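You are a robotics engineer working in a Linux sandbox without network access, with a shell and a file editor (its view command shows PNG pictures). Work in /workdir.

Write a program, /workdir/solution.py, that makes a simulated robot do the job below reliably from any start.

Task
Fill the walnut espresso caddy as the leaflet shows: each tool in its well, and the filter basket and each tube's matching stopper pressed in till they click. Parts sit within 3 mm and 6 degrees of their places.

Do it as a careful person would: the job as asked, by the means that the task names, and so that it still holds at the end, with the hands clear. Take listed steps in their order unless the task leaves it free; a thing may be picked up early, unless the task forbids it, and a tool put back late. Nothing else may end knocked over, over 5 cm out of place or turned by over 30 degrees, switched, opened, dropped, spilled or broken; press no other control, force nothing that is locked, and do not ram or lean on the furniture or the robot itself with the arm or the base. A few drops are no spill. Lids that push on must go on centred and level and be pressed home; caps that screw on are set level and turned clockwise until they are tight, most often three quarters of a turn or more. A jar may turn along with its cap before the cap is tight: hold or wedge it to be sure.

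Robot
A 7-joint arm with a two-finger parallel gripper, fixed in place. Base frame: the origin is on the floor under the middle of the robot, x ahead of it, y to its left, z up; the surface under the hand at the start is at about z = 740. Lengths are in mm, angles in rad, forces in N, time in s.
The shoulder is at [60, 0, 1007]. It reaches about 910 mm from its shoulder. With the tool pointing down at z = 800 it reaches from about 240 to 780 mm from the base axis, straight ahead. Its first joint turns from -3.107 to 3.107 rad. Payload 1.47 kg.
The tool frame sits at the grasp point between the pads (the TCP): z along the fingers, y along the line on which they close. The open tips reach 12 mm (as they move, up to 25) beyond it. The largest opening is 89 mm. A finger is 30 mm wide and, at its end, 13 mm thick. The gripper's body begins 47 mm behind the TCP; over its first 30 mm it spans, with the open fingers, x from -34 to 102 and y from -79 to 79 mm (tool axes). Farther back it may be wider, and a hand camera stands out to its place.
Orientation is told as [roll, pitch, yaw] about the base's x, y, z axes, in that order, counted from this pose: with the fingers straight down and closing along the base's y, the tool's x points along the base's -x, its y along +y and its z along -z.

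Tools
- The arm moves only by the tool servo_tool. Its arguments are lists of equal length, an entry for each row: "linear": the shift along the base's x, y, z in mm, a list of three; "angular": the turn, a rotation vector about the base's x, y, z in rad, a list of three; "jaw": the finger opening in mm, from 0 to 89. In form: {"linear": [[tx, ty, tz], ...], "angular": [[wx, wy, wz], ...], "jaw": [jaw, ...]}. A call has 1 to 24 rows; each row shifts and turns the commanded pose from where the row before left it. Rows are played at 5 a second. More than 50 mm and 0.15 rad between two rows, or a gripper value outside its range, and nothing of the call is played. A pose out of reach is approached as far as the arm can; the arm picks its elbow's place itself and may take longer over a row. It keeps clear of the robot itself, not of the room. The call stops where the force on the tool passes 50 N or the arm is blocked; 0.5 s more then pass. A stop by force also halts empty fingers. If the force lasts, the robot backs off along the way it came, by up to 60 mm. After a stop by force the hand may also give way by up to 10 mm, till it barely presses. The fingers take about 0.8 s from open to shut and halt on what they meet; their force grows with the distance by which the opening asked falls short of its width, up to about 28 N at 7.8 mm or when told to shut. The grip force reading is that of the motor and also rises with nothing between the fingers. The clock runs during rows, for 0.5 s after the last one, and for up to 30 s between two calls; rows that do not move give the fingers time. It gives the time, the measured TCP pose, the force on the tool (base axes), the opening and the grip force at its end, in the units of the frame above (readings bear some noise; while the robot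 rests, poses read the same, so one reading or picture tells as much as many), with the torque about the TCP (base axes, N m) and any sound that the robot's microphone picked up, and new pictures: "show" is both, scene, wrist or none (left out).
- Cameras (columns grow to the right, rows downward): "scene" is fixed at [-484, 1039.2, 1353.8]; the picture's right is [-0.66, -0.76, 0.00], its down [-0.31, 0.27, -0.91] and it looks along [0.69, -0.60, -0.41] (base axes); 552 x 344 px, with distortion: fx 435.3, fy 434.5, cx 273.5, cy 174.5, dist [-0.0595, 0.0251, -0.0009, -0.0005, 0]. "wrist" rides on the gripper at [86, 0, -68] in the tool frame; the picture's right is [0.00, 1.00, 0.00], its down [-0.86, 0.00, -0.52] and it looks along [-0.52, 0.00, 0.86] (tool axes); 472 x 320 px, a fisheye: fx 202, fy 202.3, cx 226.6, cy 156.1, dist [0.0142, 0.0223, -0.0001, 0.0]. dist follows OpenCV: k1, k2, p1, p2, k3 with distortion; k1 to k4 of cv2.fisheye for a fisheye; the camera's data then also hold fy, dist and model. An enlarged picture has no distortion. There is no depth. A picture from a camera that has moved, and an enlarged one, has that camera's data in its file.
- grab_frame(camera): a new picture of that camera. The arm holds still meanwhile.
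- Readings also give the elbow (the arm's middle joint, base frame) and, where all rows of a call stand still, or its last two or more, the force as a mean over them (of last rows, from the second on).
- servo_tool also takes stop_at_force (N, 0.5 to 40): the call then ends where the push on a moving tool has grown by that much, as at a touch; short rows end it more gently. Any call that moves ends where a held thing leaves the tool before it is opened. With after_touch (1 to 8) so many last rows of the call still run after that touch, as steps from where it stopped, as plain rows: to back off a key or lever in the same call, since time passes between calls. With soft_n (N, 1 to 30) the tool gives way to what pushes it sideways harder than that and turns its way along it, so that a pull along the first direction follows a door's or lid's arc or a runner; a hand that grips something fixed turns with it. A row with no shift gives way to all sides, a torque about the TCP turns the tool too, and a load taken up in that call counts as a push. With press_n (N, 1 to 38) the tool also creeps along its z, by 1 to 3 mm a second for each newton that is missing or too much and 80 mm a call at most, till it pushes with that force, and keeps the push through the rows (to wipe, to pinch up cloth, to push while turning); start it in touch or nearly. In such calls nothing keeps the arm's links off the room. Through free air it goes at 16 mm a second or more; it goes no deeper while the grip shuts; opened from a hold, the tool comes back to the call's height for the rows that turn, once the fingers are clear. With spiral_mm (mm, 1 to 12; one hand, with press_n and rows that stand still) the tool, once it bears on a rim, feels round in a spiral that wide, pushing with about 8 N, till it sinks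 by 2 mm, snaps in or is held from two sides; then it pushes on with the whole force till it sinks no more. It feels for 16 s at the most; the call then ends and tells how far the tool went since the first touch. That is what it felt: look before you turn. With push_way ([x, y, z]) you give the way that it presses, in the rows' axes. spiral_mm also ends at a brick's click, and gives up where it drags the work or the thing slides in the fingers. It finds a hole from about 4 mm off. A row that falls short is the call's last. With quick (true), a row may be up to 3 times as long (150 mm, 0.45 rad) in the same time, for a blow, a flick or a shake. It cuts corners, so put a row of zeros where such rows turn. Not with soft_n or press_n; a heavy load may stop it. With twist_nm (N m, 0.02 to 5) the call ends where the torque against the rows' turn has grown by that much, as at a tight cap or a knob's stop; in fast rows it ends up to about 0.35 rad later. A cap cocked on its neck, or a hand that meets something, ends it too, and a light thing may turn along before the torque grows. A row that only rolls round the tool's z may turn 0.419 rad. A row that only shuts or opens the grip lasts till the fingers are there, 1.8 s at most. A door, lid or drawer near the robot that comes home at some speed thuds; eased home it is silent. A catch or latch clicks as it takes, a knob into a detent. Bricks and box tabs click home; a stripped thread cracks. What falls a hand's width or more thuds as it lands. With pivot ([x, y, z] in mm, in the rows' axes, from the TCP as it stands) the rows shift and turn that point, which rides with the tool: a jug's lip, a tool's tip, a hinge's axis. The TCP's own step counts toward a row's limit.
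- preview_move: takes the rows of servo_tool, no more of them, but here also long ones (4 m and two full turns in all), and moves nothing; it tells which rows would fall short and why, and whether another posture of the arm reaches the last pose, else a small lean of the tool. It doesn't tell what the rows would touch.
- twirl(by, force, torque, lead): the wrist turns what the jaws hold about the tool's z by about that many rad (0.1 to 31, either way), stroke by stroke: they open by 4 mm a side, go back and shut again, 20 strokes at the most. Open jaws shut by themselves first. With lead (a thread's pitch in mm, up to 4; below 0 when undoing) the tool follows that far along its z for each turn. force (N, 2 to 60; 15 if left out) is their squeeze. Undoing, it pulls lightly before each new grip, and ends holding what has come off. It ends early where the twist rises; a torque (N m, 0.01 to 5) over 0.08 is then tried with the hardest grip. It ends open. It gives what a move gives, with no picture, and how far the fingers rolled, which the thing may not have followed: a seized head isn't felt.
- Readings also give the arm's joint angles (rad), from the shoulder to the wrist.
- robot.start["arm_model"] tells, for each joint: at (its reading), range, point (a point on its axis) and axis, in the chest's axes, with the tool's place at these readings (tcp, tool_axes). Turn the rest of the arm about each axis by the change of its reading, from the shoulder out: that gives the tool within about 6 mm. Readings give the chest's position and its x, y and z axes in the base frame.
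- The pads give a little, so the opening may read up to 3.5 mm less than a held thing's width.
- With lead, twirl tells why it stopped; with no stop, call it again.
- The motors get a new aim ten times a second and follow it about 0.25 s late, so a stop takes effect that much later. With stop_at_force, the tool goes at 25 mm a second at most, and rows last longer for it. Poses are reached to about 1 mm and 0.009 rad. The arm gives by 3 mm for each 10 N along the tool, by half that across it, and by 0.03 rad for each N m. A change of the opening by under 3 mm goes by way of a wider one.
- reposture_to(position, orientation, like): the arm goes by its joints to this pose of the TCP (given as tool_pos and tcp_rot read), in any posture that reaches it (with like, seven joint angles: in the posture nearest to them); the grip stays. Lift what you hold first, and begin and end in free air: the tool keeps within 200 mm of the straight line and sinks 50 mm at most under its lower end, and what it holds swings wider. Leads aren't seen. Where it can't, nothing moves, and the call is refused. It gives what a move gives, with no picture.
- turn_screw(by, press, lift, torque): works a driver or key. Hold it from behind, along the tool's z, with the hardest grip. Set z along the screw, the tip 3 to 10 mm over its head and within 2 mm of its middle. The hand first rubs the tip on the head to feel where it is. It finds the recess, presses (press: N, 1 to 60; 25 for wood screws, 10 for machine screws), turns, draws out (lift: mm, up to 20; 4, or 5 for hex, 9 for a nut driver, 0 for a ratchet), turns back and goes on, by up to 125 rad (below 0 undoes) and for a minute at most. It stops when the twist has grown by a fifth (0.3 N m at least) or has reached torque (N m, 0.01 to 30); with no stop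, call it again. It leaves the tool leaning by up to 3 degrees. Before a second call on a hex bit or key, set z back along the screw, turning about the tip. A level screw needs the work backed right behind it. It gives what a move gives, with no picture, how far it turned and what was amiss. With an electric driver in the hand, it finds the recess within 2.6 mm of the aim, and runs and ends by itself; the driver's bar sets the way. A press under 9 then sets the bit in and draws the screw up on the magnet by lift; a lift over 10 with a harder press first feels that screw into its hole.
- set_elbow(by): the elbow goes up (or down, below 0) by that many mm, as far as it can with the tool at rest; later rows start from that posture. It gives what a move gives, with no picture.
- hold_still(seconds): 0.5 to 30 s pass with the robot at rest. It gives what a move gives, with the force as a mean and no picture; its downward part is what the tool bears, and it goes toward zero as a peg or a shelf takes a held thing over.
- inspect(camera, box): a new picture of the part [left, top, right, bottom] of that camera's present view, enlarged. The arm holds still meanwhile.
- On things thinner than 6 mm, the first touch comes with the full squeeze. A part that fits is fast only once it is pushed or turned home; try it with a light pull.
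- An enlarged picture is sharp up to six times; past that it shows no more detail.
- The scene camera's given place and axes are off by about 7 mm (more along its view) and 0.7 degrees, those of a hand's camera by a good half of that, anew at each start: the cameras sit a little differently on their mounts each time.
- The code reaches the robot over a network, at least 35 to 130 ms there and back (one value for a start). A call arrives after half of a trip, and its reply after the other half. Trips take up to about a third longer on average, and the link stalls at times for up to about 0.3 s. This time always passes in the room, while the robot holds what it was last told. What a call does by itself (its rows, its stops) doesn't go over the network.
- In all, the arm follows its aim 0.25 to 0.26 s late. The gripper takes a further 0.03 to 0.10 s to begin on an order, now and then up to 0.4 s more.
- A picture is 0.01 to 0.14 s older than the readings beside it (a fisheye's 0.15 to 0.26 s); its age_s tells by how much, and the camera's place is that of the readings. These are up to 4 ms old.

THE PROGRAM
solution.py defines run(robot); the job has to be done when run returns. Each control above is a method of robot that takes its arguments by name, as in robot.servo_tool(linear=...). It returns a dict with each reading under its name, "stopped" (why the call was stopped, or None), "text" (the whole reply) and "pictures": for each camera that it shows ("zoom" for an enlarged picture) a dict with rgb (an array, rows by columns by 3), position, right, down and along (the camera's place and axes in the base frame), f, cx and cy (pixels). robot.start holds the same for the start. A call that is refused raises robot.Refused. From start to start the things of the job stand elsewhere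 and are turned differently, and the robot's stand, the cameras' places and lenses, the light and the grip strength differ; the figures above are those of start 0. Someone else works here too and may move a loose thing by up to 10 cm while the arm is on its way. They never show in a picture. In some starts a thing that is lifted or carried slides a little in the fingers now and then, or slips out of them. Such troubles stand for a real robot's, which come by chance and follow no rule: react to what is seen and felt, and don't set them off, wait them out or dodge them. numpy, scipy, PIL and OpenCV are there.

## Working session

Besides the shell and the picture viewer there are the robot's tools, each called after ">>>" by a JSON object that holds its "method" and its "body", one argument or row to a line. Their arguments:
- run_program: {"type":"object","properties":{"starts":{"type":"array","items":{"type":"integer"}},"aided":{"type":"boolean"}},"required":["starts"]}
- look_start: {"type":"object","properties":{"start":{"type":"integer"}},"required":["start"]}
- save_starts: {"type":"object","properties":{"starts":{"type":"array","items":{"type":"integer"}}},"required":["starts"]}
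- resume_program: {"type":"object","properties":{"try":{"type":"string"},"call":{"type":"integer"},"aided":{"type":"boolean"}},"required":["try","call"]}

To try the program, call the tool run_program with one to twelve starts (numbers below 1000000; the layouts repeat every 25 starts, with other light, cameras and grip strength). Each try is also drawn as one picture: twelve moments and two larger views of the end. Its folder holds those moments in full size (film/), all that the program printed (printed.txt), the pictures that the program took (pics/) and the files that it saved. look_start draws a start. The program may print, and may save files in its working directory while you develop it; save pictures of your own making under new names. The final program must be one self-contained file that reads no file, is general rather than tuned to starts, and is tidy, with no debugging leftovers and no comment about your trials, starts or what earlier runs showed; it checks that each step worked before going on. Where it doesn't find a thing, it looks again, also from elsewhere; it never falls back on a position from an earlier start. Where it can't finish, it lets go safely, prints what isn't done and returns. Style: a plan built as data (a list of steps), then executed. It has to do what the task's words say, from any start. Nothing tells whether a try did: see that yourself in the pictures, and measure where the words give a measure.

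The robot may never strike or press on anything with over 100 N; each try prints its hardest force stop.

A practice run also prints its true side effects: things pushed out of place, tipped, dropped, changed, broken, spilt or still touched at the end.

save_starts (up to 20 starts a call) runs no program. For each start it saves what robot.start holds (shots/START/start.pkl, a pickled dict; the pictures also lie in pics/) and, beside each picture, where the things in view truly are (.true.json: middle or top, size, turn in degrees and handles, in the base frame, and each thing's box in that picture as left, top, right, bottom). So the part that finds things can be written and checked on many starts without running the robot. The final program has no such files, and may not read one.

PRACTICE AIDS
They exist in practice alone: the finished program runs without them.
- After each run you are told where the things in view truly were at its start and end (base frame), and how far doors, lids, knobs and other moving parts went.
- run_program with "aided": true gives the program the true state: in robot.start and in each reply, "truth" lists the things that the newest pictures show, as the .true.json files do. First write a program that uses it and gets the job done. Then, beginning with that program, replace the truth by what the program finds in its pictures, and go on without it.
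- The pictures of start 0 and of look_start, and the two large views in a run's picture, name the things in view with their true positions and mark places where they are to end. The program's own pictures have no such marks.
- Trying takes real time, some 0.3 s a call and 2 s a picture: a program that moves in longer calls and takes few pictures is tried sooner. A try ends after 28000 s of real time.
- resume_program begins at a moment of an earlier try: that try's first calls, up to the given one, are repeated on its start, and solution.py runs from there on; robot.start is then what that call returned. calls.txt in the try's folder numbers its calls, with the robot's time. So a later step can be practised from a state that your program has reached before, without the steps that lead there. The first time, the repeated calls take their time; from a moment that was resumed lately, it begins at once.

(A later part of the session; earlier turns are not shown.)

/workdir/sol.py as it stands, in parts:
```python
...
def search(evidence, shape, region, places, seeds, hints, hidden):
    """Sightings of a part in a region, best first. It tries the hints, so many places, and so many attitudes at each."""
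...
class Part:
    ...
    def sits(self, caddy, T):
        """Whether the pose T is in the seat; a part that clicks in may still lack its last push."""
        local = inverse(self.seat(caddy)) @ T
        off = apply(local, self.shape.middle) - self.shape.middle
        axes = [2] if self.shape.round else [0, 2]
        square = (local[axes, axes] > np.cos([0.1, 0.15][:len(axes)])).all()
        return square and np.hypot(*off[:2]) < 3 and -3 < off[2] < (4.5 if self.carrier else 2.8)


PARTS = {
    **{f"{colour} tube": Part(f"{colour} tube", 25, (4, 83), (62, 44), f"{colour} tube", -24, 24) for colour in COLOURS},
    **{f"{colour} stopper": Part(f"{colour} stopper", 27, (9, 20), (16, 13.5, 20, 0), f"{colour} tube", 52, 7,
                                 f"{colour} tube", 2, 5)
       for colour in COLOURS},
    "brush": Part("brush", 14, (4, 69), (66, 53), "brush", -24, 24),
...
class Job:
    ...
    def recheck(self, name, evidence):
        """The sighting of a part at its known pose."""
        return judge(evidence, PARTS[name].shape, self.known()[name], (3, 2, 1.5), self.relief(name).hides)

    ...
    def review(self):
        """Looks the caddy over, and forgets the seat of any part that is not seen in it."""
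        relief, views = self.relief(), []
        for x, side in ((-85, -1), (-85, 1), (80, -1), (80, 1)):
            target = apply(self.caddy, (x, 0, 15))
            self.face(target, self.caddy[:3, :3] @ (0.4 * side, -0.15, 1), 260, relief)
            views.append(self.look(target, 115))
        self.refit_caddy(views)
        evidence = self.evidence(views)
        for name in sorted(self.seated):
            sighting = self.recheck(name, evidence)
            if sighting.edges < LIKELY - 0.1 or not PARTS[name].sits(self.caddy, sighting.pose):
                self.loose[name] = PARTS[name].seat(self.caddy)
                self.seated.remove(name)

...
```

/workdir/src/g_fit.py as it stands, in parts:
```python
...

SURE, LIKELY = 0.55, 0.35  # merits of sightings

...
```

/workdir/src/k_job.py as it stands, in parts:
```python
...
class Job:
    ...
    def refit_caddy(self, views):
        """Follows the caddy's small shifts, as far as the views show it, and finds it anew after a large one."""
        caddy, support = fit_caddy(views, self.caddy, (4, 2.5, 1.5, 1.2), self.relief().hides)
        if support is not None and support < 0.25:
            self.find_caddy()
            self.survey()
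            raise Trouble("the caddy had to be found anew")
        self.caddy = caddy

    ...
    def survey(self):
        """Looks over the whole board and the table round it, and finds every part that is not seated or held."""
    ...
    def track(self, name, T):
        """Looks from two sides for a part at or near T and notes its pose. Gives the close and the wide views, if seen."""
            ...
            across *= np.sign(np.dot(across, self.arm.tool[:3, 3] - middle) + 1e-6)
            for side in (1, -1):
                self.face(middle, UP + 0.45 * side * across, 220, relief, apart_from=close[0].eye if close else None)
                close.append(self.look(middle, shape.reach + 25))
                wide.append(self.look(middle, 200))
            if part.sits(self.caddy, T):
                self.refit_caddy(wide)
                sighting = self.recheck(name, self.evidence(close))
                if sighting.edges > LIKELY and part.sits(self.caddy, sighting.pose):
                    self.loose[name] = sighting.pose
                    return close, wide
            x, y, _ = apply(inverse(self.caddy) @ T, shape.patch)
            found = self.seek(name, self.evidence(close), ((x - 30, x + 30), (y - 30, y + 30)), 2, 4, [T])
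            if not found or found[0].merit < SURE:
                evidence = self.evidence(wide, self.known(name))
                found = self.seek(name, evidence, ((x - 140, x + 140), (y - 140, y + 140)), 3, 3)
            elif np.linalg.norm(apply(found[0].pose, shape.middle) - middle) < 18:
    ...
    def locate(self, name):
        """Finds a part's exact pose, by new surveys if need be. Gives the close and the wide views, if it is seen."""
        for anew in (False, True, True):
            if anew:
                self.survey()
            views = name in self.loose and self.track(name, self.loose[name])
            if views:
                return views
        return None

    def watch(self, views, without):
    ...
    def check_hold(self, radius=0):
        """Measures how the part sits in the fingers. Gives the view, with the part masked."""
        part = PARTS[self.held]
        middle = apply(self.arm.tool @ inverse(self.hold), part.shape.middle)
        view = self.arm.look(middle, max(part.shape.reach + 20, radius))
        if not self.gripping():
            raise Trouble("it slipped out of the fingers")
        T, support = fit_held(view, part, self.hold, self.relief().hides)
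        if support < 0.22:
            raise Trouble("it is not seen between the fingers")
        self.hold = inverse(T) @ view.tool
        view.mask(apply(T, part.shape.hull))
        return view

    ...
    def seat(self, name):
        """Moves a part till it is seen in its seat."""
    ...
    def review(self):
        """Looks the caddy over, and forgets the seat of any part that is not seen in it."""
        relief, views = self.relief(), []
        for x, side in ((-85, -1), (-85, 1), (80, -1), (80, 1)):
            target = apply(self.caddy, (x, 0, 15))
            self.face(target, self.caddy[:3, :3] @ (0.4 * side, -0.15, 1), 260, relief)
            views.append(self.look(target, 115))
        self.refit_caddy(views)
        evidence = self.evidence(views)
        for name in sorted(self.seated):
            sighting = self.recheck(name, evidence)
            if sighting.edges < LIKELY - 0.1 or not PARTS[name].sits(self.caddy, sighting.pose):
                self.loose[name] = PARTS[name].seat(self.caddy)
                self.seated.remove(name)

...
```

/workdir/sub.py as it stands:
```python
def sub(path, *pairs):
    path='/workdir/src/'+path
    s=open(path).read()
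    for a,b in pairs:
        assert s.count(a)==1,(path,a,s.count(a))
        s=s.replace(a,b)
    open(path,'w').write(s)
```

```bash
cd /workdir && python3 - <<'E'
import glob,re
n=0
for d in sorted(glob.glob('runs/*_start*')):
    try: Ls=open(d+'/trace.txt').read().split('\n')
    except: continue
    n+=1; nm=''; last=-99
    for i,l in enumerate(Ls):
        m=re.search(r'(?:recheck|seek) (.*?) (\d+) ',l)
        if m: nm=m[1]
        if 'DROP' in l: last=i
        if ('left the tool' in l or 'slipped' in l) and i-last>4:
            last=i; rel=[x for x in Ls[i:i+6] if 'release' in x]
            nxt=[x[18:].strip() for x in Ls[i:i+40] if 'seek '+nm in x and float(re.findall(r'e(\d\.\d+)',x+' e0.0')[0])>0.5 and 'c-' not in x.split('|')[0]][:1]
            print(d[5:],nm,l[:50].strip(),rel and rel[0][18:],nxt and nxt[0].split('|')[0])
print(n)
E
```

```text
012_start7 basket 735 1199 1328    STOP servo_tool stopped in row 4 [] []
013_start201 basket 822 1402 2399    STOP servo_tool stopped in row 4 [] []
013_start202 basket 704 1129 1937    STOP servo_tool stopped in row 5 [] []
013_start202 yellow tube 736 1193 2008    STOP servo_tool stopped in row 5 [] []
013_start203 basket 918 1622 2593    STOP servo_tool stopped in row 4 [] []
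013_start206 basket 673 1062 1936    STOP servo_tool stopped in row 4 [] []
013_start209 tamper 622 1032 1789    STOP reposture_to the held thing elease [-205.2  -47.8  -29.4] t0.3 eek tamper 2 [-249.9  -63.5  -30.1] t0.1 c0.56 e0.71 
013_start209 tamper 653 1084 1856    STOP reposture_to the held thing elease [-247.5  -63.6  -29.4] t0.5 eek tamper 2 [-250.6  -68.1  -29.4] t0.1 c0.58 e0.65 
013_start212 basket 782 1252 2161    STOP servo_tool stopped in row 4 [] []
013_start213 inner glass 426  738 1338 TROUBLE it slipped out of the finge elease [290.6 179.4 -29.5] t0.2 eek inner glass 2 [291.2 179.7 -29.8] t0.1 c0.93 e0.74 
013_start213 basket 682 1165 1952    STOP servo_tool stopped in row 4 [] []
013_start216 outer glass 647 1076 1944    STOP servo_tool stopped in row 5 elease [-393.2  -12.6  -34.8] t19.5 eek outer glass 2 [-439.7  -12.5  -20.2] t91.3 c0.80 e0.69 
013_start216 portafilter 962 1625 2563 TROUBLE it slipped out of the finge elease [-324.2   81.4  -26.8] t5.6 eek portafilter 2 [-321.8   83.5  -29.7] t5.7 c0.82 e0.54 
013_start216 basket 1052 1809 2763    STOP servo_tool stopped in row 4 [] []
013_start218 basket 719 1250 2158    STOP servo_tool stopped in row 4 [] []
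014_start204 basket 698 1202 2126    STOP servo_tool stopped in row 5 [] []
014_start210 inner glass 393  698 1311    STOP servo_tool stopped in row 5 elease [84.8 40.   0.1] t0.3 eek inner glass 2 [109.6 256.6 -21.4] t90.1 c0.58 e0.73 
014_start210 tamper 539  909 1684    STOP servo_tool stopped in row 5 elease [-109.2  215.9  -29.5] t0.1 eek tamper 2 [-106.2  212.6  -29.5] t0.2 c0.64 e0.68 
014_start210 basket 741 1282 2210    STOP servo_tool stopped in row 5 [] []
014_start211 basket 650 1097 1940    STOP servo_tool stopped in row 4 [] []
014_start217 basket 723 1287 2178    STOP servo_tool stopped in row 5 [] []
014_start222 leveller 542  935 1695    STOP servo_tool stopped in row 5 elease [-271.4  170.3  -29.5] t0.3 eek leveller 2 [-271.5  168.6  -29.2] t0.1 c0.88 e0.72 
014_start222 basket 699 1219 2114    STOP servo_tool stopped in row 4 [] []
014_start223 basket 667 1141 2070    STOP servo_tool stopped in row 4 [] []
015_start226 portafilter 541  978 1333    STOP reposture_to the held thing elease [-272.8   65.   -26.9] t5.4 eek portafilter 2 [-273.7   62.6  -28.5] t5.4 c0.52 e0.57 
015_start234 basket 640 1173 1519    STOP servo_tool stopped in row 4 [] []
015_start235 basket 642 1187 1472    STOP servo_tool stopped in row 4 [] []
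015_start237 basket 631 1130 1479    STOP servo_tool stopped in row 4 [] []
015_start244 basket 610 1101 1446    STOP servo_tool stopped in row 5 [] []
015_start249 basket 700 1240 1572    STOP servo_tool stopped in row 3 [] []
016_start245 basket 961 1815 2107    STOP servo_tool stopped in row 5 [] []
016_start253 basket 915 1682 1992    STOP servo_tool stopped in row 4 [] []
016_start254 basket 808 1516 1803    STOP servo_tool stopped in row 5 [] []
016_start255 yellow stopper 278  486  659    STOP reposture_to the held thing elease [-93.7 140.6 -24.5] t35.2 eek yellow stopper 2 [-177.8  257.5  -47.5] t4.5 c0.90 e0.73 
016_start255 cup 394  699  892 TROUBLE it slipped out of the finge elease [-319.1 -105.   -32.1] t22.0 []
016_start255 basket 722 1253 1544    STOP servo_tool stopped in row 4 [] []
016_start263 basket 706 1227 1439    STOP servo_tool stopped in row 5 [] []
016_start264 portafilter 663 1256 1485    STOP reposture_to the held thing elease [227.7 107.   -8.6] t2.5 eek portafilter 2 [324.  190.5 -29.5] t5.2 c0.64 e0.59 
016_start264 basket 748 1414 1648    STOP servo_tool stopped in row 4 [] []
45
```

```bash
cd /workdir && python3 - <<'E'
from sub import sub
sub('g_fit.py',('SURE, LIKELY = 0.55, 0.35  # merits of sightings','SURE, LIKELY, FAINT = 0.55, 0.35, 0.23  # merits of sightings'))
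sub('k_job.py',('if sighting.edges > LIKELY and part.sits(self.caddy, sighting.pose):','if sighting.merit > FAINT and part.sits(self.caddy, sighting.pose):'),
('if support < 0.22:','if support < FAINT:'),
('if support is not None and support < 0.25:','if support is not None and support < FAINT:'),
('if sighting.edges < LIKELY - 0.1 or not','if sighting.merit < FAINT or not'),
('''        """Finds a part's exact pose, by new surveys if need be. Gives the close and the wide views, if it is seen."""
        for anew in (False, True, True):
            if anew:
                self.survey()
            views = name in self.loose and self.track(name, self.loose[name])
            if views:
                return views
        return None
''','''        """Finds a part where it was, else by a new survey or in its seat. Gives the close and the wide views, if seen."""
        for where in ("as known", "anywhere", "in its seat", "anywhere"):
            if where == "anywhere":
                self.survey()
            T = PARTS[name].seat(self.caddy) if where == "in its seat" else self.loose.get(name)
            views = T is not None and self.track(name, T)
            if views:
                return views
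        return None
'''))
E
python3 build.py dev.py; sed -i 's/else: print(\*k,len(A),.e.,s(0),/else: print(*k,len(A),"merit",s(1),"e",s(0),/' o7.py; python3 o7.py 015 016
```

```text
held basket 37 e 0.55 0.57 0.57 med 0.69
held brush 42 e 0.36 0.38 0.39 med 0.57
held cup 36 e 0.41 0.43 0.45 med 0.60
held glass 102 e 0.53 0.60 0.62 med 0.75
held leveller 47 e 0.52 0.60 0.61 med 0.77
held portafilter 51 e 0.32 0.32 0.38 med 0.49
held stopper 122 e 0.34 0.36 0.55 med 0.79
held tamper 48 e 0.52 0.53 0.54 med 0.71
held tube 161 e 0.54 0.56 0.58 med 0.75
last basket 19 merit 0.75 0.81 0.85 med 0.91 | xy 0.9 0.7 0.7
last brush 21 merit 0.62 0.63 0.73 med 0.83 | xy 2.3 0.9 0.9
last cup 20 merit 0.98 1.00 1.00 med 1.03 | xy 2.3 0.9 0.8
last glass 56 merit 0.90 0.91 0.94 med 1.01 | xy 2.0 1.7 1.4
last leveller 26 merit -0.43 0.84 0.90 med 0.99 | xy 3.8 1.2 1.0
last portafilter 27 merit 0.67 0.69 0.70 med 0.80 | xy 1.2 1.1 1.0
last stopper 64 merit 0.76 0.94 0.98 med 1.01 | xy 2.7 1.9 1.2
last tamper 27 merit -0.48 0.66 0.78 med 0.89 | xy 3.6 1.1 1.0
last tube 87 merit 0.58 0.82 0.89 med 1.00 | xy 1.7 1.4 1.4
review basket 18 merit 0.44 0.47 0.47 e 0.39 0.40 0.41 med 0.43 | xy 1.2 0.8 0.8 | z -0.6 -0.5 -0.2 .. 1.5 1.5 1.2 | t 5.0 4.7 3.1
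review brush 18 merit 0.24 0.35 0.36 e 0.44 0.50 0.51 med 0.56 | xy 1.3 1.2 0.9 | z -0.7 -0.2 -0.2 .. 1.6 1.3 0.9 | t 0.5 0.5 0.5
review cup 17 merit 0.34 0.41 0.43 e 0.37 0.43 0.44 med 0.48 | xy 1.2 1.1 1.1 | z -0.7 -0.4 -0.3 .. 0.8 0.7 0.5 | t 2.7 2.0 1.2
review glass 38 merit 0.37 0.39 0.40 e 0.52 0.53 0.53 med 0.59 | xy 1.4 1.1 1.1 | z -0.7 -0.5 -0.3 .. 1.4 1.3 1.3 | t 1.0 0.9 0.8
review leveller 19 merit 0.48 0.51 0.62 e 0.45 0.53 0.57 med 0.60 | xy 0.9 0.8 0.7 | z 0.1 0.2 0.3 .. 1.7 1.2 1.2 | t 2.3 2.2 2.0
review portafilter 19 merit 0.49 0.51 0.51 e 0.46 0.48 0.50 med 0.52 | xy 1.6 1.0 0.6 | z -0.5 -0.5 -0.5 .. 1.0 0.9 0.8 | t 4.8 4.2 4.1
review stopper 54 merit 0.71 0.73 0.76 e 0.48 0.57 0.57 med 0.64 | xy 1.6 1.4 1.1 | z -0.2 0.0 0.1 .. 3.5 1.6 1.6 | t 3.7 2.6 1.2
review tamper 18 merit 0.57 0.57 0.60 e 0.56 0.59 0.59 med 0.67 | xy 1.0 0.9 0.8 | z -0.1 0.9 1.0 .. 2.0 1.9 1.8 | t 1.4 1.2 1.1
review tube 54 merit 0.11 0.13 0.15 e 0.38 0.38 0.38 med 0.44 | xy 1.5 1.1 0.9 | z -0.9 -0.8 -0.6 .. 1.3 1.2 1.2 | t 1.1 0.9 0.8
seated basket 18 merit 0.58 0.59 0.60 e 0.51 0.51 0.53 med 0.55 | xy 1.1 0.7 0.7 | z 0.8 1.1 1.1 .. 2.2 2.2 2.2 | t 1.3 1.2 1.1
seated brush 19 merit -0.05 0.35 0.37 e 0.27 0.48 0.52 med 0.57 | xy 1.9 1.1 0.9 | z -1.1 -0.8 -0.6 .. 1.5 1.5 1.3 | t 5.4 1.6 1.3
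seated cup 17 merit 0.52 0.52 0.57 e 0.52 0.53 0.57 med 0.63 | xy 1.2 1.0 0.8 | z -0.5 -0.4 -0.4 .. 0.9 0.9 0.7 | t 1.1 0.3 0.3
seated glass 37 merit 0.40 0.49 0.54 e 0.51 0.56 0.56 med 0.70 | xy 1.3 1.1 0.9 | z -0.6 -0.5 -0.4 .. 1.5 1.2 1.2 | t 1.0 0.9 0.6
seated leveller 19 merit 0.68 0.72 0.73 e 0.60 0.64 0.65 med 0.74 | xy 0.8 0.8 0.7 | z -0.4 -0.4 -0.0 .. 1.6 1.2 1.0 | t 0.8 0.6 0.5
seated portafilter 19 merit 0.51 0.52 0.55 e 0.48 0.54 0.55 med 0.58 | xy 2.3 1.1 1.1 | z -1.7 -1.3 -1.3 .. 0.4 0.2 0.1 | t 2.7 2.1 1.8
seated stopper 54 merit 0.62 0.64 0.68 e 0.50 0.52 0.55 med 0.70 | xy 1.1 1.0 1.0 | z -0.5 -0.3 -0.2 .. 2.8 1.6 1.5 | t 2.2 2.1 1.3
seated tamper 18 merit 0.46 0.47 0.48 e 0.45 0.46 0.48 med 0.59 | xy 1.7 1.3 1.3 | z -0.2 0.1 0.2 .. 1.7 1.7 1.4 | t 2.7 2.4 2.3
seated tube 54 merit 0.41 0.42 0.47 e 0.48 0.51 0.53 med 0.69 | xy 1.7 0.9 0.9 | z -0.3 -0.3 -0.3 .. 1.3 1.3 1.1 | t 1.0 1.0 0.8
```

```bash
cd /workdir && python3 - <<'E'
from sub import sub
sub('j_parts.py',('''        return square and np.hypot(*off[:2]) < 3 and -3 < off[2] < (4.5 if self.carrier else 2.8)
''','''        return square and np.hypot(*off[:2]) < 3 and -3 < off[2] < (4.5 if self.carrier else 2.8)

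    def seen_seated(self, caddy, sighting):
        """Whether a sighting shows the part in its seat, where much of its colour may be covered."""
        return sighting.edges > 0.3 and sighting.colour > -0.75 and self.sits(caddy, sighting.pose)
'''))
sub('k_job.py',('if sighting.merit > FAINT and part.sits(self.caddy, sighting.pose):','if part.seen_seated(self.caddy, sighting):'),
('''            sighting = self.recheck(name, evidence)
            if sighting.merit < FAINT or not PARTS[name].sits(self.caddy, sighting.pose):
''','''            if not PARTS[name].seen_seated(self.caddy, self.recheck(name, evidence)):
'''))
E
python3 build.py dev.py; python3 -m pyflakes sol.py 2>/dev/null | head; bash par.sh k3.py "[100,102]" 2>&1 | tail -8 | cut -c1-200
```

```text
100 65 s redtut z53 | tealtt [t89 b105 15(1.6)>15(0.4)] [t89 b50 40(0.7)>50(0.2)] z53 | yellot z53 | redsts z15 | tealss z8 | yellos z8 | brushb z41 | cupc z36 | innerg z24 | outerg z24 | tampet z33 |
102 50 s redtut z53 | tealtt [t0 b10 10(0.3)>10(0.3)] z53 | yellot z53 | redsts z8 | tealss [t0 b10 10(0.6)>10(0.4)] z11 | yellos z8 | brushb [t0 b10 10(0.2)>10(0.8)] z41 | cupc [t16 b10 12(0.2)>10(0.
```

>>> {"method": "run_program", "body": {
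  "starts": [275,276,277,278,279,280,281,282,283,284,285,286]
}}

```text
start 275: the program ran to its end; ended at 1217 s after 645 calls; force stops 0; side effects: none; picture: runs/017_start275/film.png
truly, at the start (base frame, mm): yellow bean tube middle [172.0, 447.0, 794.0], turned -52.0 degrees; red bean tube middle [595.0, 197.0, 794.0], turned -5.0 degrees; teal bean tube middle [660.0, 347.0, 752.0], turned 134.0 degrees; basket brush middle [554.0, 278.0, 806.0], turned -45.0 degrees; black dosing cup middle [226.0, 339.0, 781.0], turned 5.0 degrees; shot glass middle [266.0, 531.0, 780.0], turned 178.0 degrees; shot glass middle [554.0, -88.0, 780.0], turned 137.0 degrees; coffee tamper middle [75.0, 457.0, 782.0], turned 102.0 degrees; copper coffee leveller middle [357.0, 434.0, 769.0], turned -33.0 degrees; portafilter middle [712.0, 72.0, 766.0], turned -179.0 degrees; yellow tube stopper middle [160.0, 553.0, 750.0], turned 159.0 degrees; red tube stopper middle [249.0, 610.0, 750.0], turned -23.0 degrees; teal tube stopper middle [460.0, 428.0, 762.0], turned 50.0 degrees; filter basket middle [554.0, 2.0, 765.0], turned -45.0 degrees; walnut espresso caddy middle [397.0, 199.0, 774.0], turned -45.0 degrees; espresso caddy board middle [440.0, 243.0, 756.0], turned -45.0 degrees
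truly, at the end (base frame, mm): yellow bean tube middle [390.0, 269.0, 800.0], turned 130.0 degrees; red bean tube middle [333.0, 325.0, 800.0], turned 95.0 degrees; teal bean tube middle [361.0, 298.0, 800.0], turned -33.0 degrees; basket brush middle [413.0, 239.0, 812.0], turned 19.0 degrees; black dosing cup middle [445.0, 207.0, 791.0], turned -6.0 degrees; shot glass middle [484.0, 167.0, 794.0], turned 21.0 degrees; shot glass middle [519.0, 133.0, 794.0], turned -157.0 degrees; coffee tamper middle [284.0, 262.0, 807.0], turned 13.0 degrees; copper coffee leveller middle [332.0, 214.0, 787.0], turned 36.0 degrees; portafilter middle [418.0, 129.0, 789.0], turned -46.0 degrees; yellow tube stopper middle [390.0, 269.0, 845.0], turned -35.0 degrees; red tube stopper middle [333.0, 325.0, 845.0], turned 159.0 degrees; teal tube stopper middle [361.0, 298.0, 845.0], turned -53.0 degrees; filter basket middle [455.0, 91.0, 792.0], turned 116.0 degrees; walnut espresso caddy middle [397.0, 199.0, 774.0], turned -45.0 degrees; espresso caddy board middle [441.0, 243.0, 756.0], turned -45.0 degrees
cup: it is no longer where it was
The caddy is filled.

start 276: the program ran to its end; ended at 1083 s after 596 calls; force stops 0; side effects: none; picture: runs/017_start276/film.png
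truly, at the start (base frame, mm): yellow bean tube middle [558.0, 254.0, 794.0], turned -39.0 degrees; red bean tube middle [678.0, 165.0, 794.0], turned 34.0 degrees; teal bean tube middle [559.0, 393.0, 794.0], turned 167.0 degrees; basket brush middle [660.0, 243.0, 806.0], turned -45.0 degrees; black dosing cup middle [307.0, 481.0, 781.0], turned -104.0 degrees; shot glass middle [292.0, 309.0, 780.0], turned -157.0 degrees; shot glass middle [720.0, 305.0, 768.0], turned 17.0 degrees; coffee tamper middle [415.0, 561.0, 789.0], turned -138.0 degrees; copper coffee leveller middle [237.0, 428.0, 769.0], turned -122.0 degrees; portafilter middle [809.0, 70.0, 766.0], turned 166.0 degrees; yellow tube stopper middle [296.0, 209.0, 750.0], turned 172.0 degrees; red tube stopper middle [614.0, 207.0, 762.0], turned 68.0 degrees; teal tube stopper middle [196.0, 368.0, 762.0], turned -147.0 degrees; filter basket middle [677.0, -103.0, 765.0], turned 161.0 degrees; walnut espresso caddy middle [503.0, 164.0, 774.0], turned -45.0 degrees; espresso caddy board middle [547.0, 207.0, 756.0], turned -45.0 degrees
truly, at the end (base frame, mm): yellow bean tube middle [496.0, 234.0, 800.0], turned -128.0 degrees; red bean tube middle [439.0, 291.0, 800.0], turned -108.0 degrees; teal bean tube middle [468.0, 263.0, 800.0], turned 83.0 degrees; basket brush middle [519.0, 204.0, 812.0], turned -37.0 degrees; black dosing cup middle [552.0, 172.0, 791.0], turned -134.0 degrees; shot glass middle [626.0, 98.0, 794.0], turned 168.0 degrees; shot glass middle [592.0, 132.0, 794.0], turned -50.0 degrees; coffee tamper middle [390.0, 227.0, 807.0], turned 92.0 degrees; copper coffee leveller middle [438.0, 178.0, 787.0], turned 154.0 degrees; portafilter middle [524.0, 94.0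, 789.0], turned -45.0 degrees; yellow tube stopper middle [496.0, 234.0, 845.0], turned 97.0 degrees; red tube stopper middle [439.0, 291.0, 845.0], turned -53.0 degrees; teal tube stopper middle [468.0, 263.0, 845.0], turned 123.0 degrees; filter basket middle [561.0, 56.0, 792.0], turned 115.0 degrees; walnut espresso caddy middle [503.0, 164.0, 774.0], turned -45.0 degrees; espresso caddy board middle [547.0, 207.0, 756.0], turned -45.0 degrees
The caddy is filled.

start 277: the program ran to its end; ended at 1059 s after 600 calls; force stops 0; side effects: none; picture: runs/017_start277/film.png
truly, at the start (base frame, mm): yellow bean tube middle [259.0, 367.0, 794.0], turned -53.0 degrees; red bean tube middle [426.0, 506.0, 794.0], turned -78.0 degrees; teal bean tube middle [691.0, 382.0, 782.0], turned -139.0 degrees; basket brush middle [695.0, 278.0, 806.0], turned -45.0 degrees; black dosing cup middle [390.0, 623.0, 775.0], turned 84.0 degrees; shot glass middle [357.0, 313.0, 780.0], turned -25.0 degrees; shot glass middle [727.0, 14.0, 780.0], turned 165.0 degrees; coffee tamper middle [193.0, 488.0, 760.0], turned -138.0 degrees; copper coffee leveller middle [299.0, 542.0, 757.0], turned -50.0 degrees; portafilter middle [834.0, 92.0, 766.0], turned -28.0 degrees; yellow tube stopper middle [311.0, 427.0, 762.0], turned 29.0 degrees; red tube stopper middle [498.0, 437.0, 762.0], turned 128.0 degrees; teal tube stopper middle [607.0, 430.0, 762.0], turned -155.0 degrees; filter basket middle [629.0, -44.0, 762.0], turned -30.0 degrees; walnut espresso caddy middle [538.0, 199.0, 774.0], turned -45.0 degrees
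truly, at the end (base frame, mm): yellow bean tube middle [531.0, 269.0, 800.0], turned 70.0 degrees; red bean tube middle [474.0, 326.0, 800.0], turned -5.0 degrees; teal bean tube middle [503.0, 298.0, 800.0], turned -34.0 degrees; basket brush middle [554.0, 239.0, 812.0], turned 97.0 degrees; black dosing cup middle [587.0, 206.0, 791.0], turned 130.0 degrees; shot glass middle [626.0, 168.0, 794.0], turned 155.0 degrees; shot glass middle [661.0, 133.0, 794.0], turned 136.0 degrees; coffee tamper middle [425.0, 262.0, 807.0], turned -66.0 degrees; copper coffee leveller middle [474.0, 214.0, 787.0], turned -84.0 degrees; portafilter middle [559.0, 129.0, 789.0], turned -46.0 degrees; yellow tube stopper middle [531.0, 269.0, 845.0], turned -179.0 degrees; red tube stopper middle [474.0, 326.0, 845.0], turned -142.0 degrees; teal tube stopper middle [503.0, 298.0, 845.0], turned 119.0 degrees; filter basket middle [596.0, 91.0, 792.0], turned 166.0 degrees; walnut espresso caddy middle [538.0, 199.0, 774.0], turned -45.0 degrees; espresso caddy board middle [582.0, 243.0, 756.0], turned -45.0 degrees
The caddy is filled.

start 278: the program ran to its end; ended at 1597 s after 794 calls; force stops 0; side effects: none; picture: runs/017_start278/film.png
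truly, at the start (base frame, mm): yellow bean tube middle [521.0, 539.0, 752.0], turned -45.0 degrees; red bean tube middle [664.0, 161.0, 794.0], turned -51.0 degrees; teal bean tube middle [348.0, 464.0, 794.0], turned -174.0 degrees; basket brush middle [660.0, 243.0, 806.0], turned -45.0 degrees; black dosing cup middle [285.0, 510.0, 776.0], turned 55.0 degrees; shot glass middle [359.0, 594.0, 773.0], turned 65.0 degrees; shot glass middle [764.0, 300.0, 761.0], turned 133.0 degrees; coffee tamper middle [190.0, 439.0, 777.0], turned 109.0 degrees; copper coffee leveller middle [388.0, 380.0, 769.0], turned 48.0 degrees; portafilter middle [835.0, 29.0, 766.0], turned -70.0 degrees; yellow tube stopper middle [432.0, 544.0, 762.0], turned 29.0 degrees; red tube stopper middle [238.0, 249.0, 753.0], turned -44.0 degrees; teal tube stopper middle [242.0, 328.0, 762.0], turned 173.0 degrees; filter basket middle [639.0, -66.0, 765.0], turned 59.0 degrees; walnut espresso caddy middle [503.0, 164.0, 774.0], turned -45.0 degrees
truly, at the end (base frame, mm): yellow bean tube middle [495.0, 233.0, 800.0], turned -23.0 degrees; red bean tube middle [439.0, 290.0, 800.0], turned -55.0 degrees; teal bean tube middle [467.0, 262.0, 800.0], turned -10.0 degrees; basket brush middle [519.0, 204.0, 812.0], turned -95.0 degrees; black dosing cup middle [551.0, 171.0, 791.0], turned -108.0 degrees; shot glass middle [625.0, 97.0, 794.0], turned 69.0 degrees; shot glass middle [591.0, 132.0, 794.0], turned 179.0 degrees; coffee tamper middle [390.0, 227.0, 807.0], turned 4.0 degrees; copper coffee leveller middle [439.0, 179.0, 787.0], turned -9.0 degrees; portafilter middle [524.0, 93.0, 789.0], turned -45.0 degrees; yellow tube stopper middle [495.0, 233.0, 845.0], turned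 -66.0 degrees; red tube stopper middle [439.0, 290.0, 845.0], turned -150.0 degrees; teal tube stopper middle [467.0, 262.0, 845.0], turned -174.0 degrees; filter basket middle [561.0, 55.0, 792.0], turned 96.0 degrees; walnut espresso caddy middle [503.0, 163.0, 774.0], turned -45.0 degrees; espresso caddy board middle [547.0, 207.0, 756.0], turned -45.0 degrees
inner glass: it is no longer where it was
The caddy is filled.

start 279: the program ran to its end; ended at 1189 s after 627 calls; force stops 0; side effects: none; picture: runs/017_start279/film.png
truly, at the start (base frame, mm): yellow bean tube middle [577.0, 317.0, 794.0], turned 19.0 degrees; red bean tube middle [515.0, 477.0, 752.0], turned 136.0 degrees; teal bean tube middle [671.0, 277.0, 782.0], turned -160.0 degrees; basket brush middle [624.0, 207.0, 806.0], turned -45.0 degrees; black dosing cup middle [440.0, 368.0, 781.0], turned 46.0 degrees; shot glass middle [386.0, 468.0, 780.0], turned -140.0 degrees; shot glass middle [795.0, 33.0, 780.0], turned 62.0 degrees; coffee tamper middle [263.0, 219.0, 789.0], turned -117.0 degrees; copper coffee leveller middle [353.0, 547.0, 769.0], turned -36.0 degrees; portafilter middle [718.0, -20.0, 769.0], turned -45.0 degrees; yellow tube stopper middle [505.0, 399.0, 762.0], turned 143.0 degrees; red tube stopper middle [264.0, 491.0, 750.0], turned -65.0 degrees; teal tube stopper middle [271.0, 430.0, 762.0], turned -177.0 degrees; filter basket middle [653.0, -93.0, 765.0], turned -68.0 degrees; walnut espresso caddy middle [468.0, 128.0, 774.0], turned -45.0 degrees; espresso caddy board middle [511.0, 172.0, 756.0], turned -45.0 degrees
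truly, at the end (base frame, mm): yellow bean tube middle [460.0, 199.0, 800.0], turned -39.0 degrees; red bean tube middle [404.0, 255.0, 800.0], turned -127.0 degrees; teal bean tube middle [432.0, 228.0, 800.0], turned -48.0 degrees; basket brush middle [484.0, 169.0, 812.0], turned -4.0 degrees; black dosing cup middle [516.0, 136.0, 791.0], turned -8.0 degrees; shot glass middle [556.0, 97.0, 794.0], turned 94.0 degrees; shot glass middle [590.0, 62.0, 794.0], turned -156.0 degrees; coffee tamper middle [355.0, 192.0, 807.0], turned -41.0 degrees; copper coffee leveller middle [404.0, 144.0, 787.0], turned 143.0 degrees; portafilter middle [489.0, 58.0, 789.0], turned -46.0 degrees; yellow tube stopper middle [460.0, 199.0, 845.0], turned -122.0 degrees; red tube stopper middle [404.0, 255.0, 845.0], turned 93.0 degrees; teal tube stopper middle [432.0, 228.0, 845.0], turned 66.0 degrees; filter basket middle [526.0, 20.0, 792.0], turned 24.0 degrees; walnut espresso caddy middle [468.0, 128.0, 774.0], turned -45.0 degrees; espresso caddy board middle [511.0, 172.0, 756.0], turned -45.0 degrees
The caddy is filled.

start 280: the program ran to its end; ended at 1042 s after 594 calls; force stops 0; side effects: none; picture: runs/017_start280/film.png
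truly, at the start (base frame, mm): yellow bean tube middle [420.0, -478.0, 794.0], turned 85.0 degrees; red bean tube middle [365.0, -79.0, 794.0], turned -178.0 degrees; teal bean tube middle [495.0, -270.0, 794.0], turned -164.0 degrees; basket brush middle [538.0, -345.0, 806.0], turned -90.0 degrees; black dosing cup middle [256.0, 29.0, 776.0], turned 113.0 degrees; shot glass middle [505.0, 115.0, 768.0], turned -131.0 degrees; shot glass middle [548.0, -468.0, 780.0], turned -135.0 degrees; coffee tamper middle [452.0, 20.0, 789.0], turned 140.0 degrees; copper coffee leveller middle [261.0, -83.0, 766.0], turned -91.0 degrees; portafilter middle [409.0, -603.0, 766.0], turned -90.0 degrees; yellow tube stopper middle [604.0, -93.0, 753.0], turned 99.0 degrees; red tube stopper middle [381.0, 7.0, 762.0], turned 126.0 degrees; teal tube stopper middle [375.0, 101.0, 752.0], turned 170.0 degrees; filter basket middle [310.0, -622.0, 765.0], turned -61.0 degrees; walnut espresso caddy middle [371.0, -290.0, 774.0], turned -90.0 degrees; espresso caddy board middle [433.0, -290.0, 756.0], turned -90.0 degrees
truly, at the end (base frame, mm): yellow bean tube middle [416.0, -235.0, 800.0], turned 117.0 degrees; red bean tube middle [415.0, -155.0, 800.0], turned -170.0 degrees; teal bean tube middle [416.0, -195.0, 800.0], turned 118.0 degrees; basket brush middle [411.0, -272.0, 812.0], turned 58.0 degrees; black dosing cup middle [411.0, -318.0, 791.0], turned -128.0 degrees; shot glass middle [412.0, -423.0, 794.0], turned 35.0 degrees; shot glass middle [411.0, -375.0, 794.0], turned 102.0 degrees; coffee tamper middle [337.0, -166.0, 807.0], turned -66.0 degrees; copper coffee leveller middle [337.0, -234.0, 787.0], turned -167.0 degrees; portafilter middle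 [337.0, -355.0, 789.0], turned -90.0 degrees; yellow tube stopper middle [416.0, -235.0, 845.0], turned -167.0 degrees; red tube stopper middle [415.0, -155.0, 845.0], turned 59.0 degrees; teal tube stopper middle [416.0, -195.0, 845.0], turned 131.0 degrees; filter basket middle [337.0, -408.0, 792.0], turned -8.0 degrees; walnut espresso caddy middle [371.0, -290.0, 774.0], turned -90.0 degrees; espresso caddy board middle [433.0, -290.0, 756.0], turned -90.0 degrees
The caddy is filled.

start 281: the program ran to its end; ended at 1058 s after 601 calls; force stops 0; side effects: none; picture: runs/017_start281/film.png
truly, at the start (base frame, mm): yellow bean tube middle [658.0, 371.0, 782.0], turned -55.0 degrees; red bean tube middle [233.0, 273.0, 782.0], turned 14.0 degrees; teal bean tube middle [715.0, 179.0, 794.0], turned 43.0 degrees; basket brush middle [554.0, 349.0, 806.0], turned -45.0 degrees; black dosing cup middle [156.0, 608.0, 774.0], turned -159.0 degrees; shot glass middle [185.0, 366.0, 780.0], turned -40.0 degrees; shot glass middle [646.0, 276.0, 780.0], turned -76.0 degrees; coffee tamper middle [365.0, 598.0, 789.0], turned -168.0 degrees; copper coffee leveller middle [223.0, 509.0, 769.0], turned 126.0 degrees; portafilter middle [647.0, 121.0, 769.0], turned -45.0 degrees; yellow tube stopper middle [414.0, 552.0, 762.0], turned 9.0 degrees; red tube stopper middle [484.0, 482.0, 762.0], turned 158.0 degrees; teal tube stopper middle [330.0, 513.0, 762.0], turned 94.0 degrees; filter basket middle [567.0, 20.0, 765.0], turned 92.0 degrees; walnut espresso caddy middle [397.0, 270.0, 774.0], turned -45.0 degrees; espresso caddy board middle [441.0, 313.0, 756.0], turned -45.0 degrees
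truly, at the end (base frame, mm): yellow bean tube middle [389.0, 340.0, 800.0], turned 43.0 degrees; red bean tube middle [333.0, 396.0, 800.0], turned -119.0 degrees; teal bean tube middle [362.0, 369.0, 800.0], turned 150.0 degrees; basket brush middle [414.0, 310.0, 812.0], turned 70.0 degrees; black dosing cup middle [446.0, 278.0, 791.0], turned -159.0 degrees; shot glass middle [520.0, 203.0, 794.0], turned -35.0 degrees; shot glass middle [486.0, 237.0, 794.0], turned -150.0 degrees; coffee tamper middle [284.0, 333.0, 807.0], turned -168.0 degrees; copper coffee leveller middle [332.0, 284.0, 787.0], turned -121.0 degrees; portafilter middle [418.0, 199.0, 789.0], turned -45.0 degrees; yellow tube stopper middle [389.0, 340.0, 845.0], turned 6.0 degrees; red tube stopper middle [333.0, 396.0, 845.0], turned 26.0 degrees; teal tube stopper middle [362.0, 369.0, 845.0], turned 12.0 degrees; filter basket middle [456.0, 161.0, 792.0], turned 47.0 degrees; walnut espresso caddy middle [397.0, 270.0, 774.0], turned -45.0 degrees; espresso caddy board middle [441.0, 313.0, 756.0], turned -45.0 degrees
teal stopper: the fingers did not shut on it
The caddy is filled.

start 282: the program ran to its end; ended at 1073 s after 599 calls; force stops 0; side effects: none; picture: runs/017_start282/film.png
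truly, at the start (base frame, mm): yellow bean tube middle [661.0, 196.0, 794.0], turned 27.0 degrees; red bean tube middle [387.0, 554.0, 782.0], turned 136.0 degrees; teal bean tube middle [753.0, 86.0, 794.0], turned 153.0 degrees; basket brush middle [589.0, 243.0, 806.0], turned -45.0 degrees; black dosing cup middle [237.0, 261.0, 781.0], turned 30.0 degrees; shot glass middle [171.0, 294.0, 780.0], turned 146.0 degrees; shot glass middle [692.0, 116.0, 780.0], turned -31.0 degrees; coffee tamper middle [411.0, 445.0, 789.0], turned 35.0 degrees; copper coffee leveller middle [185.0, 506.0, 757.0], turned -6.0 degrees; portafilter middle [706.0, -43.0, 766.0], turned -32.0 degrees; yellow tube stopper middle [542.0, 216.0, 762.0], turned 102.0 degrees; red tube stopper middle [313.0, 597.0, 752.0], turned 22.0 degrees; teal tube stopper middle [285.0, 438.0, 762.0], turned -81.0 degrees; filter basket middle [629.0, -112.0, 765.0], turned 49.0 degrees; walnut espresso caddy middle [432.0, 164.0, 774.0], turned -45.0 degrees; espresso caddy board middle [476.0, 207.0, 756.0], turned -45.0 degrees
truly, at the end (base frame, mm): yellow bean tube middle [425.0, 235.0, 800.0], turned -124.0 degrees; red bean tube middle [368.0, 291.0, 800.0], turned -105.0 degrees; teal bean tube middle [397.0, 263.0, 800.0], turned -58.0 degrees; basket brush middle [448.0, 204.0, 812.0], turned -20.0 degrees; black dosing cup middle [480.0, 171.0, 791.0], turned 166.0 degrees; shot glass middle [555.0, 98.0, 794.0], turned 26.0 degrees; shot glass middle [520.0, 131.0, 794.0], turned 6.0 degrees; coffee tamper middle [319.0, 226.0, 807.0], turned 27.0 degrees; copper coffee leveller middle [368.0, 178.0, 787.0], turned 155.0 degrees; portafilter middle [454.0, 93.0, 789.0], turned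 -45.0 degrees; yellow tube stopper middle [425.0, 235.0, 845.0], turned -134.0 degrees; red tube stopper middle [368.0, 291.0, 845.0], turned 53.0 degrees; teal tube stopper middle [397.0, 263.0, 845.0], turned 173.0 degrees; filter basket middle [491.0, 55.0, 792.0], turned 45.0 degrees; walnut espresso caddy middle [432.0, 164.0, 774.0], turned -45.0 degrees; espresso caddy board middle [476.0, 207.0, 756.0], turned -45.0 degrees
tamper: it is no longer where it was
The caddy is filled.

start 283: the program ran to its end; ended at 1083 s after 607 calls; force stops 0; side effects: none; picture: runs/017_start283/film.png
truly, at the start (base frame, mm): yellow bean tube middle [612.0, 204.0, 794.0], turned -121.0 degrees; red bean tube middle [190.0, 308.0, 794.0], turned 154.0 degrees; teal bean tube middle [506.0, 361.0, 794.0], turned 61.0 degrees; basket brush middle [554.0, 278.0, 806.0], turned -45.0 degrees; black dosing cup middle [367.0, 446.0, 781.0], turned 54.0 degrees; shot glass middle [111.0, 484.0, 773.0], turned 78.0 degrees; shot glass middle [651.0, 294.0, 768.0], turned -126.0 degrees; coffee tamper middle [413.0, 354.0, 789.0], turned 28.0 degrees; copper coffee leveller middle [269.0, 442.0, 769.0], turned -135.0 degrees; portafilter middle [717.0, -12.0, 758.0], turned -64.0 degrees; yellow tube stopper middle [230.0, 626.0, 750.0], turned 114.0 degrees; red tube stopper middle [389.0, 515.0, 762.0], turned -81.0 degrees; teal tube stopper middle [252.0, 342.0, 762.0], turned 53.0 degrees; filter basket middle [590.0, -60.0, 765.0], turned 12.0 degrees; walnut espresso caddy middle [397.0, 199.0, 774.0], turned -45.0 degrees; espresso caddy board middle [440.0, 243.0, 756.0], turned -45.0 degrees
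truly, at the end (base frame, mm): yellow bean tube middle [390.0, 270.0, 800.0], turned 56.0 degrees; red bean tube middle [333.0, 326.0, 800.0], turned 82.0 degrees; teal bean tube middle [362.0, 298.0, 800.0], turned 180.0 degrees; basket brush middle [413.0, 239.0, 812.0], turned -36.0 degrees; black dosing cup middle [445.0, 207.0, 791.0], turned -81.0 degrees; shot glass middle [520.0, 133.0, 794.0], turned -101.0 degrees; shot glass middle [486.0, 167.0, 794.0], turned 160.0 degrees; coffee tamper middle [285.0, 262.0, 807.0], turned 48.0 degrees; copper coffee leveller middle [332.0, 214.0, 787.0], turned -173.0 degrees; portafilter middle [417.0, 128.0, 789.0], turned -44.0 degrees; yellow tube stopper middle [390.0, 270.0, 845.0], turned -48.0 degrees; red tube stopper middle [333.0, 326.0, 845.0], turned -41.0 degrees; teal tube stopper middle [362.0, 298.0, 845.0], turned 41.0 degrees; filter basket middle [455.0, 91.0, 792.0], turned 23.0 degrees; walnut espresso caddy middle [397.0, 199.0, 774.0], turned -45.0 degrees; espresso caddy board middle [440.0, 243.0, 756.0], turned -45.0 degrees
teal stopper: it is no longer where it was
The caddy is filled.

start 284: the program ran to its end; ended at 1245 s after 675 calls; force stops 0; side effects: none; picture: runs/017_start284/film.png
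truly, at the start (base frame, mm): yellow bean tube middle [313.0, 122.0, 782.0], turned -49.0 degrees; red bean tube middle [575.0, 387.0, 774.0], turned -144.0 degrees; teal bean tube middle [379.0, 450.0, 794.0], turned -118.0 degrees; basket brush middle [624.0, 207.0, 806.0], turned -45.0 degrees; black dosing cup middle [246.0, 376.0, 781.0], turned 71.0 degrees; shot glass middle [348.0, 339.0, 780.0], turned -129.0 degrees; shot glass middle [741.0, 247.0, 761.0], turned -43.0 degrees; coffee tamper middle [198.0, 279.0, 789.0], turned 26.0 degrees; copper coffee leveller middle [262.0, 508.0, 757.0], turned 63.0 degrees; portafilter middle [717.0, 48.0, 766.0], turned -136.0 degrees; yellow tube stopper middle [440.0, 353.0, 762.0], turned -14.0 degrees; red tube stopper middle [182.0, 417.0, 750.0], turned -172.0 degrees; teal tube stopper middle [497.0, 272.0, 762.0], turned 142.0 degrees; filter basket middle [650.0, -78.0, 765.0], turned -128.0 degrees; walnut espresso caddy middle [468.0, 128.0, 774.0], turned -45.0 degrees; espresso caddy board middle [511.0, 172.0, 756.0], turned -45.0 degrees
truly, at the end (base frame, mm): yellow bean tube middle [461.0, 199.0, 800.0], turned -121.0 degrees; red bean tube middle [404.0, 256.0, 800.0], turned 54.0 degrees; teal bean tube middle [433.0, 227.0, 800.0], turned -148.0 degrees; basket brush middle [484.0, 169.0, 812.0], turned -141.0 degrees; black dosing cup middle [516.0, 136.0, 791.0], turned -117.0 degrees; shot glass middle [590.0, 62.0, 794.0], turned -135.0 degrees; shot glass middle [556.0, 97.0, 794.0], turned -82.0 degrees; coffee tamper middle [355.0, 191.0, 807.0], turned 178.0 degrees; copper coffee leveller middle [403.0, 142.0, 787.0], turned 1.0 degrees; portafilter middle [489.0, 58.0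, 789.0], turned -46.0 degrees; yellow tube stopper middle [461.0, 199.0, 845.0], turned -19.0 degrees; red tube stopper middle [404.0, 256.0, 845.0], turned 147.0 degrees; teal tube stopper middle [433.0, 227.0, 845.0], turned -92.0 degrees; filter basket middle [526.0, 20.0, 792.0], turned -85.0 degrees; walnut espresso caddy middle [468.0, 128.0, 774.0], turned -45.0 degrees; espresso caddy board middle [511.0, 172.0, 756.0], turned -45.0 degrees
The caddy is filled.

start 285: the program ran to its end; ended at 1109 s after 618 calls; force stops 0; side effects: none; picture: runs/017_start285/film.png
truly, at the start (base frame, mm): yellow bean tube middle [262.0, 378.0, 794.0], turned -28.0 degrees; red bean tube middle [327.0, 580.0, 794.0], turned -141.0 degrees; teal bean tube middle [715.0, 220.0, 794.0], turned 144.0 degrees; basket brush middle [660.0, 313.0, 806.0], turned -45.0 degrees; black dosing cup middle [315.0, 489.0, 781.0], turned -145.0 degrees; shot glass middle [371.0, 634.0, 780.0], turned 82.0 degrees; shot glass middle [739.0, 354.0, 768.0], turned 17.0 degrees; coffee tamper middle [578.0, 464.0, 789.0], turned 47.0 degrees; copper coffee leveller middle [176.0, 466.0, 765.0], turned -77.0 degrees; portafilter middle [806.0, 123.0, 766.0], turned -162.0 degrees; yellow tube stopper middle [477.0, 530.0, 762.0], turned -78.0 degrees; red tube stopper middle [318.0, 393.0, 762.0], turned -143.0 degrees; teal tube stopper middle [237.0, 542.0, 750.0], turned 22.0 degrees; filter basket middle [636.0, 24.0, 765.0], turned 56.0 degrees; walnut espresso caddy middle [503.0, 234.0, 774.0], turned -45.0 degrees; espresso caddy board middle [547.0, 278.0, 756.0], turned -45.0 degrees
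truly, at the end (base frame, mm): yellow bean tube middle [496.0, 305.0, 800.0], turned -24.0 degrees; red bean tube middle [439.0, 361.0, 800.0], turned 143.0 degrees; teal bean tube middle [468.0, 333.0, 800.0], turned -48.0 degrees; basket brush middle [519.0, 275.0, 812.0], turned 157.0 degrees; black dosing cup middle [552.0, 243.0, 791.0], turned -155.0 degrees; shot glass middle [626.0, 168.0, 794.0], turned 112.0 degrees; shot glass middle [592.0, 202.0, 794.0], turned 96.0 degrees; coffee tamper middle [391.0, 297.0, 807.0], turned -86.0 degrees; copper coffee leveller middle [439.0, 250.0, 787.0], turned -122.0 degrees; portafilter middle [524.0, 164.0, 789.0], turned -46.0 degrees; yellow tube stopper middle [496.0, 305.0, 845.0], turned 93.0 degrees; red tube stopper middle [439.0, 361.0, 845.0], turned -144.0 degrees; teal tube stopper middle [468.0, 333.0, 845.0], turned -170.0 degrees; filter basket middle [561.0, 126.0, 792.0], turned 2.0 degrees; walnut espresso caddy middle [503.0, 234.0, 774.0], turned -45.0 degrees; espresso caddy board middle [547.0, 278.0, 756.0], turned -45.0 degrees
cup: it is no longer where it was
The caddy is filled.

start 286: the program ran to its end; ended at 1076 s after 621 calls; force stops 0; side effects: none; picture: runs/017_start286/film.png
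truly, at the start (base frame, mm): yellow bean tube middle [226.0, 346.0, 782.0], turned -108.0 degrees; red bean tube middle [690.0, 246.0, 794.0], turned -125.0 degrees; teal bean tube middle [321.0, 248.0, 782.0], turned 172.0 degrees; basket brush middle [624.0, 349.0, 806.0], turned -45.0 degrees; black dosing cup middle [297.0, 677.0, 769.0], turned -73.0 degrees; shot glass middle [295.0, 425.0, 780.0], turned -45.0 degrees; shot glass middle [742.0, 298.0, 780.0], turned -97.0 degrees; coffee tamper middle [443.0, 596.0, 789.0], turned 174.0 degrees; copper coffee leveller middle [211.0, 500.0, 769.0], turned 0.0 degrees; portafilter middle [763.0, 92.0, 766.0], turned -22.0 degrees; yellow tube stopper middle [409.0, 516.0, 762.0], turned 171.0 degrees; red tube stopper middle [521.0, 499.0, 762.0], turned -165.0 degrees; teal tube stopper middle [313.0, 531.0, 762.0], turned 161.0 degrees; filter basket middle [678.0, 6.0, 765.0], turned -55.0 degrees; walnut espresso caddy middle [468.0, 270.0, 774.0], turned -45.0 degrees; espresso caddy board middle [511.0, 313.0, 756.0], turned -45.0 degrees
truly, at the end (base frame, mm): yellow bean tube middle [461.0, 340.0, 800.0], turned -11.0 degrees; red bean tube middle [404.0, 396.0, 800.0], turned -153.0 degrees; teal bean tube middle [431.0, 368.0, 800.0], turned -98.0 degrees; basket brush middle [484.0, 310.0, 812.0], turned 151.0 degrees; black dosing cup middle [516.0, 277.0, 791.0], turned -11.0 degrees; shot glass middle [591.0, 203.0, 794.0], turned -139.0 degrees; shot glass middle [556.0, 237.0, 794.0], turned 49.0 degrees; coffee tamper middle [355.0, 333.0, 807.0], turned 26.0 degrees; copper coffee leveller middle [403.0, 285.0, 787.0], turned 15.0 degrees; portafilter middle [489.0, 200.0, 789.0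], turned -45.0 degrees; yellow tube stopper middle [461.0, 340.0, 845.0], turned 23.0 degrees; red tube stopper middle [404.0, 396.0, 845.0], turned -105.0 degrees; teal tube stopper middle [431.0, 368.0, 845.0], turned 151.0 degrees; filter basket middle [526.0, 162.0, 792.0], turned 67.0 degrees; walnut espresso caddy middle [468.0, 270.0, 774.0], turned -45.0 degrees; espresso caddy board middle [511.0, 313.0, 756.0], turned -45.0 degrees
The caddy is filled.
```

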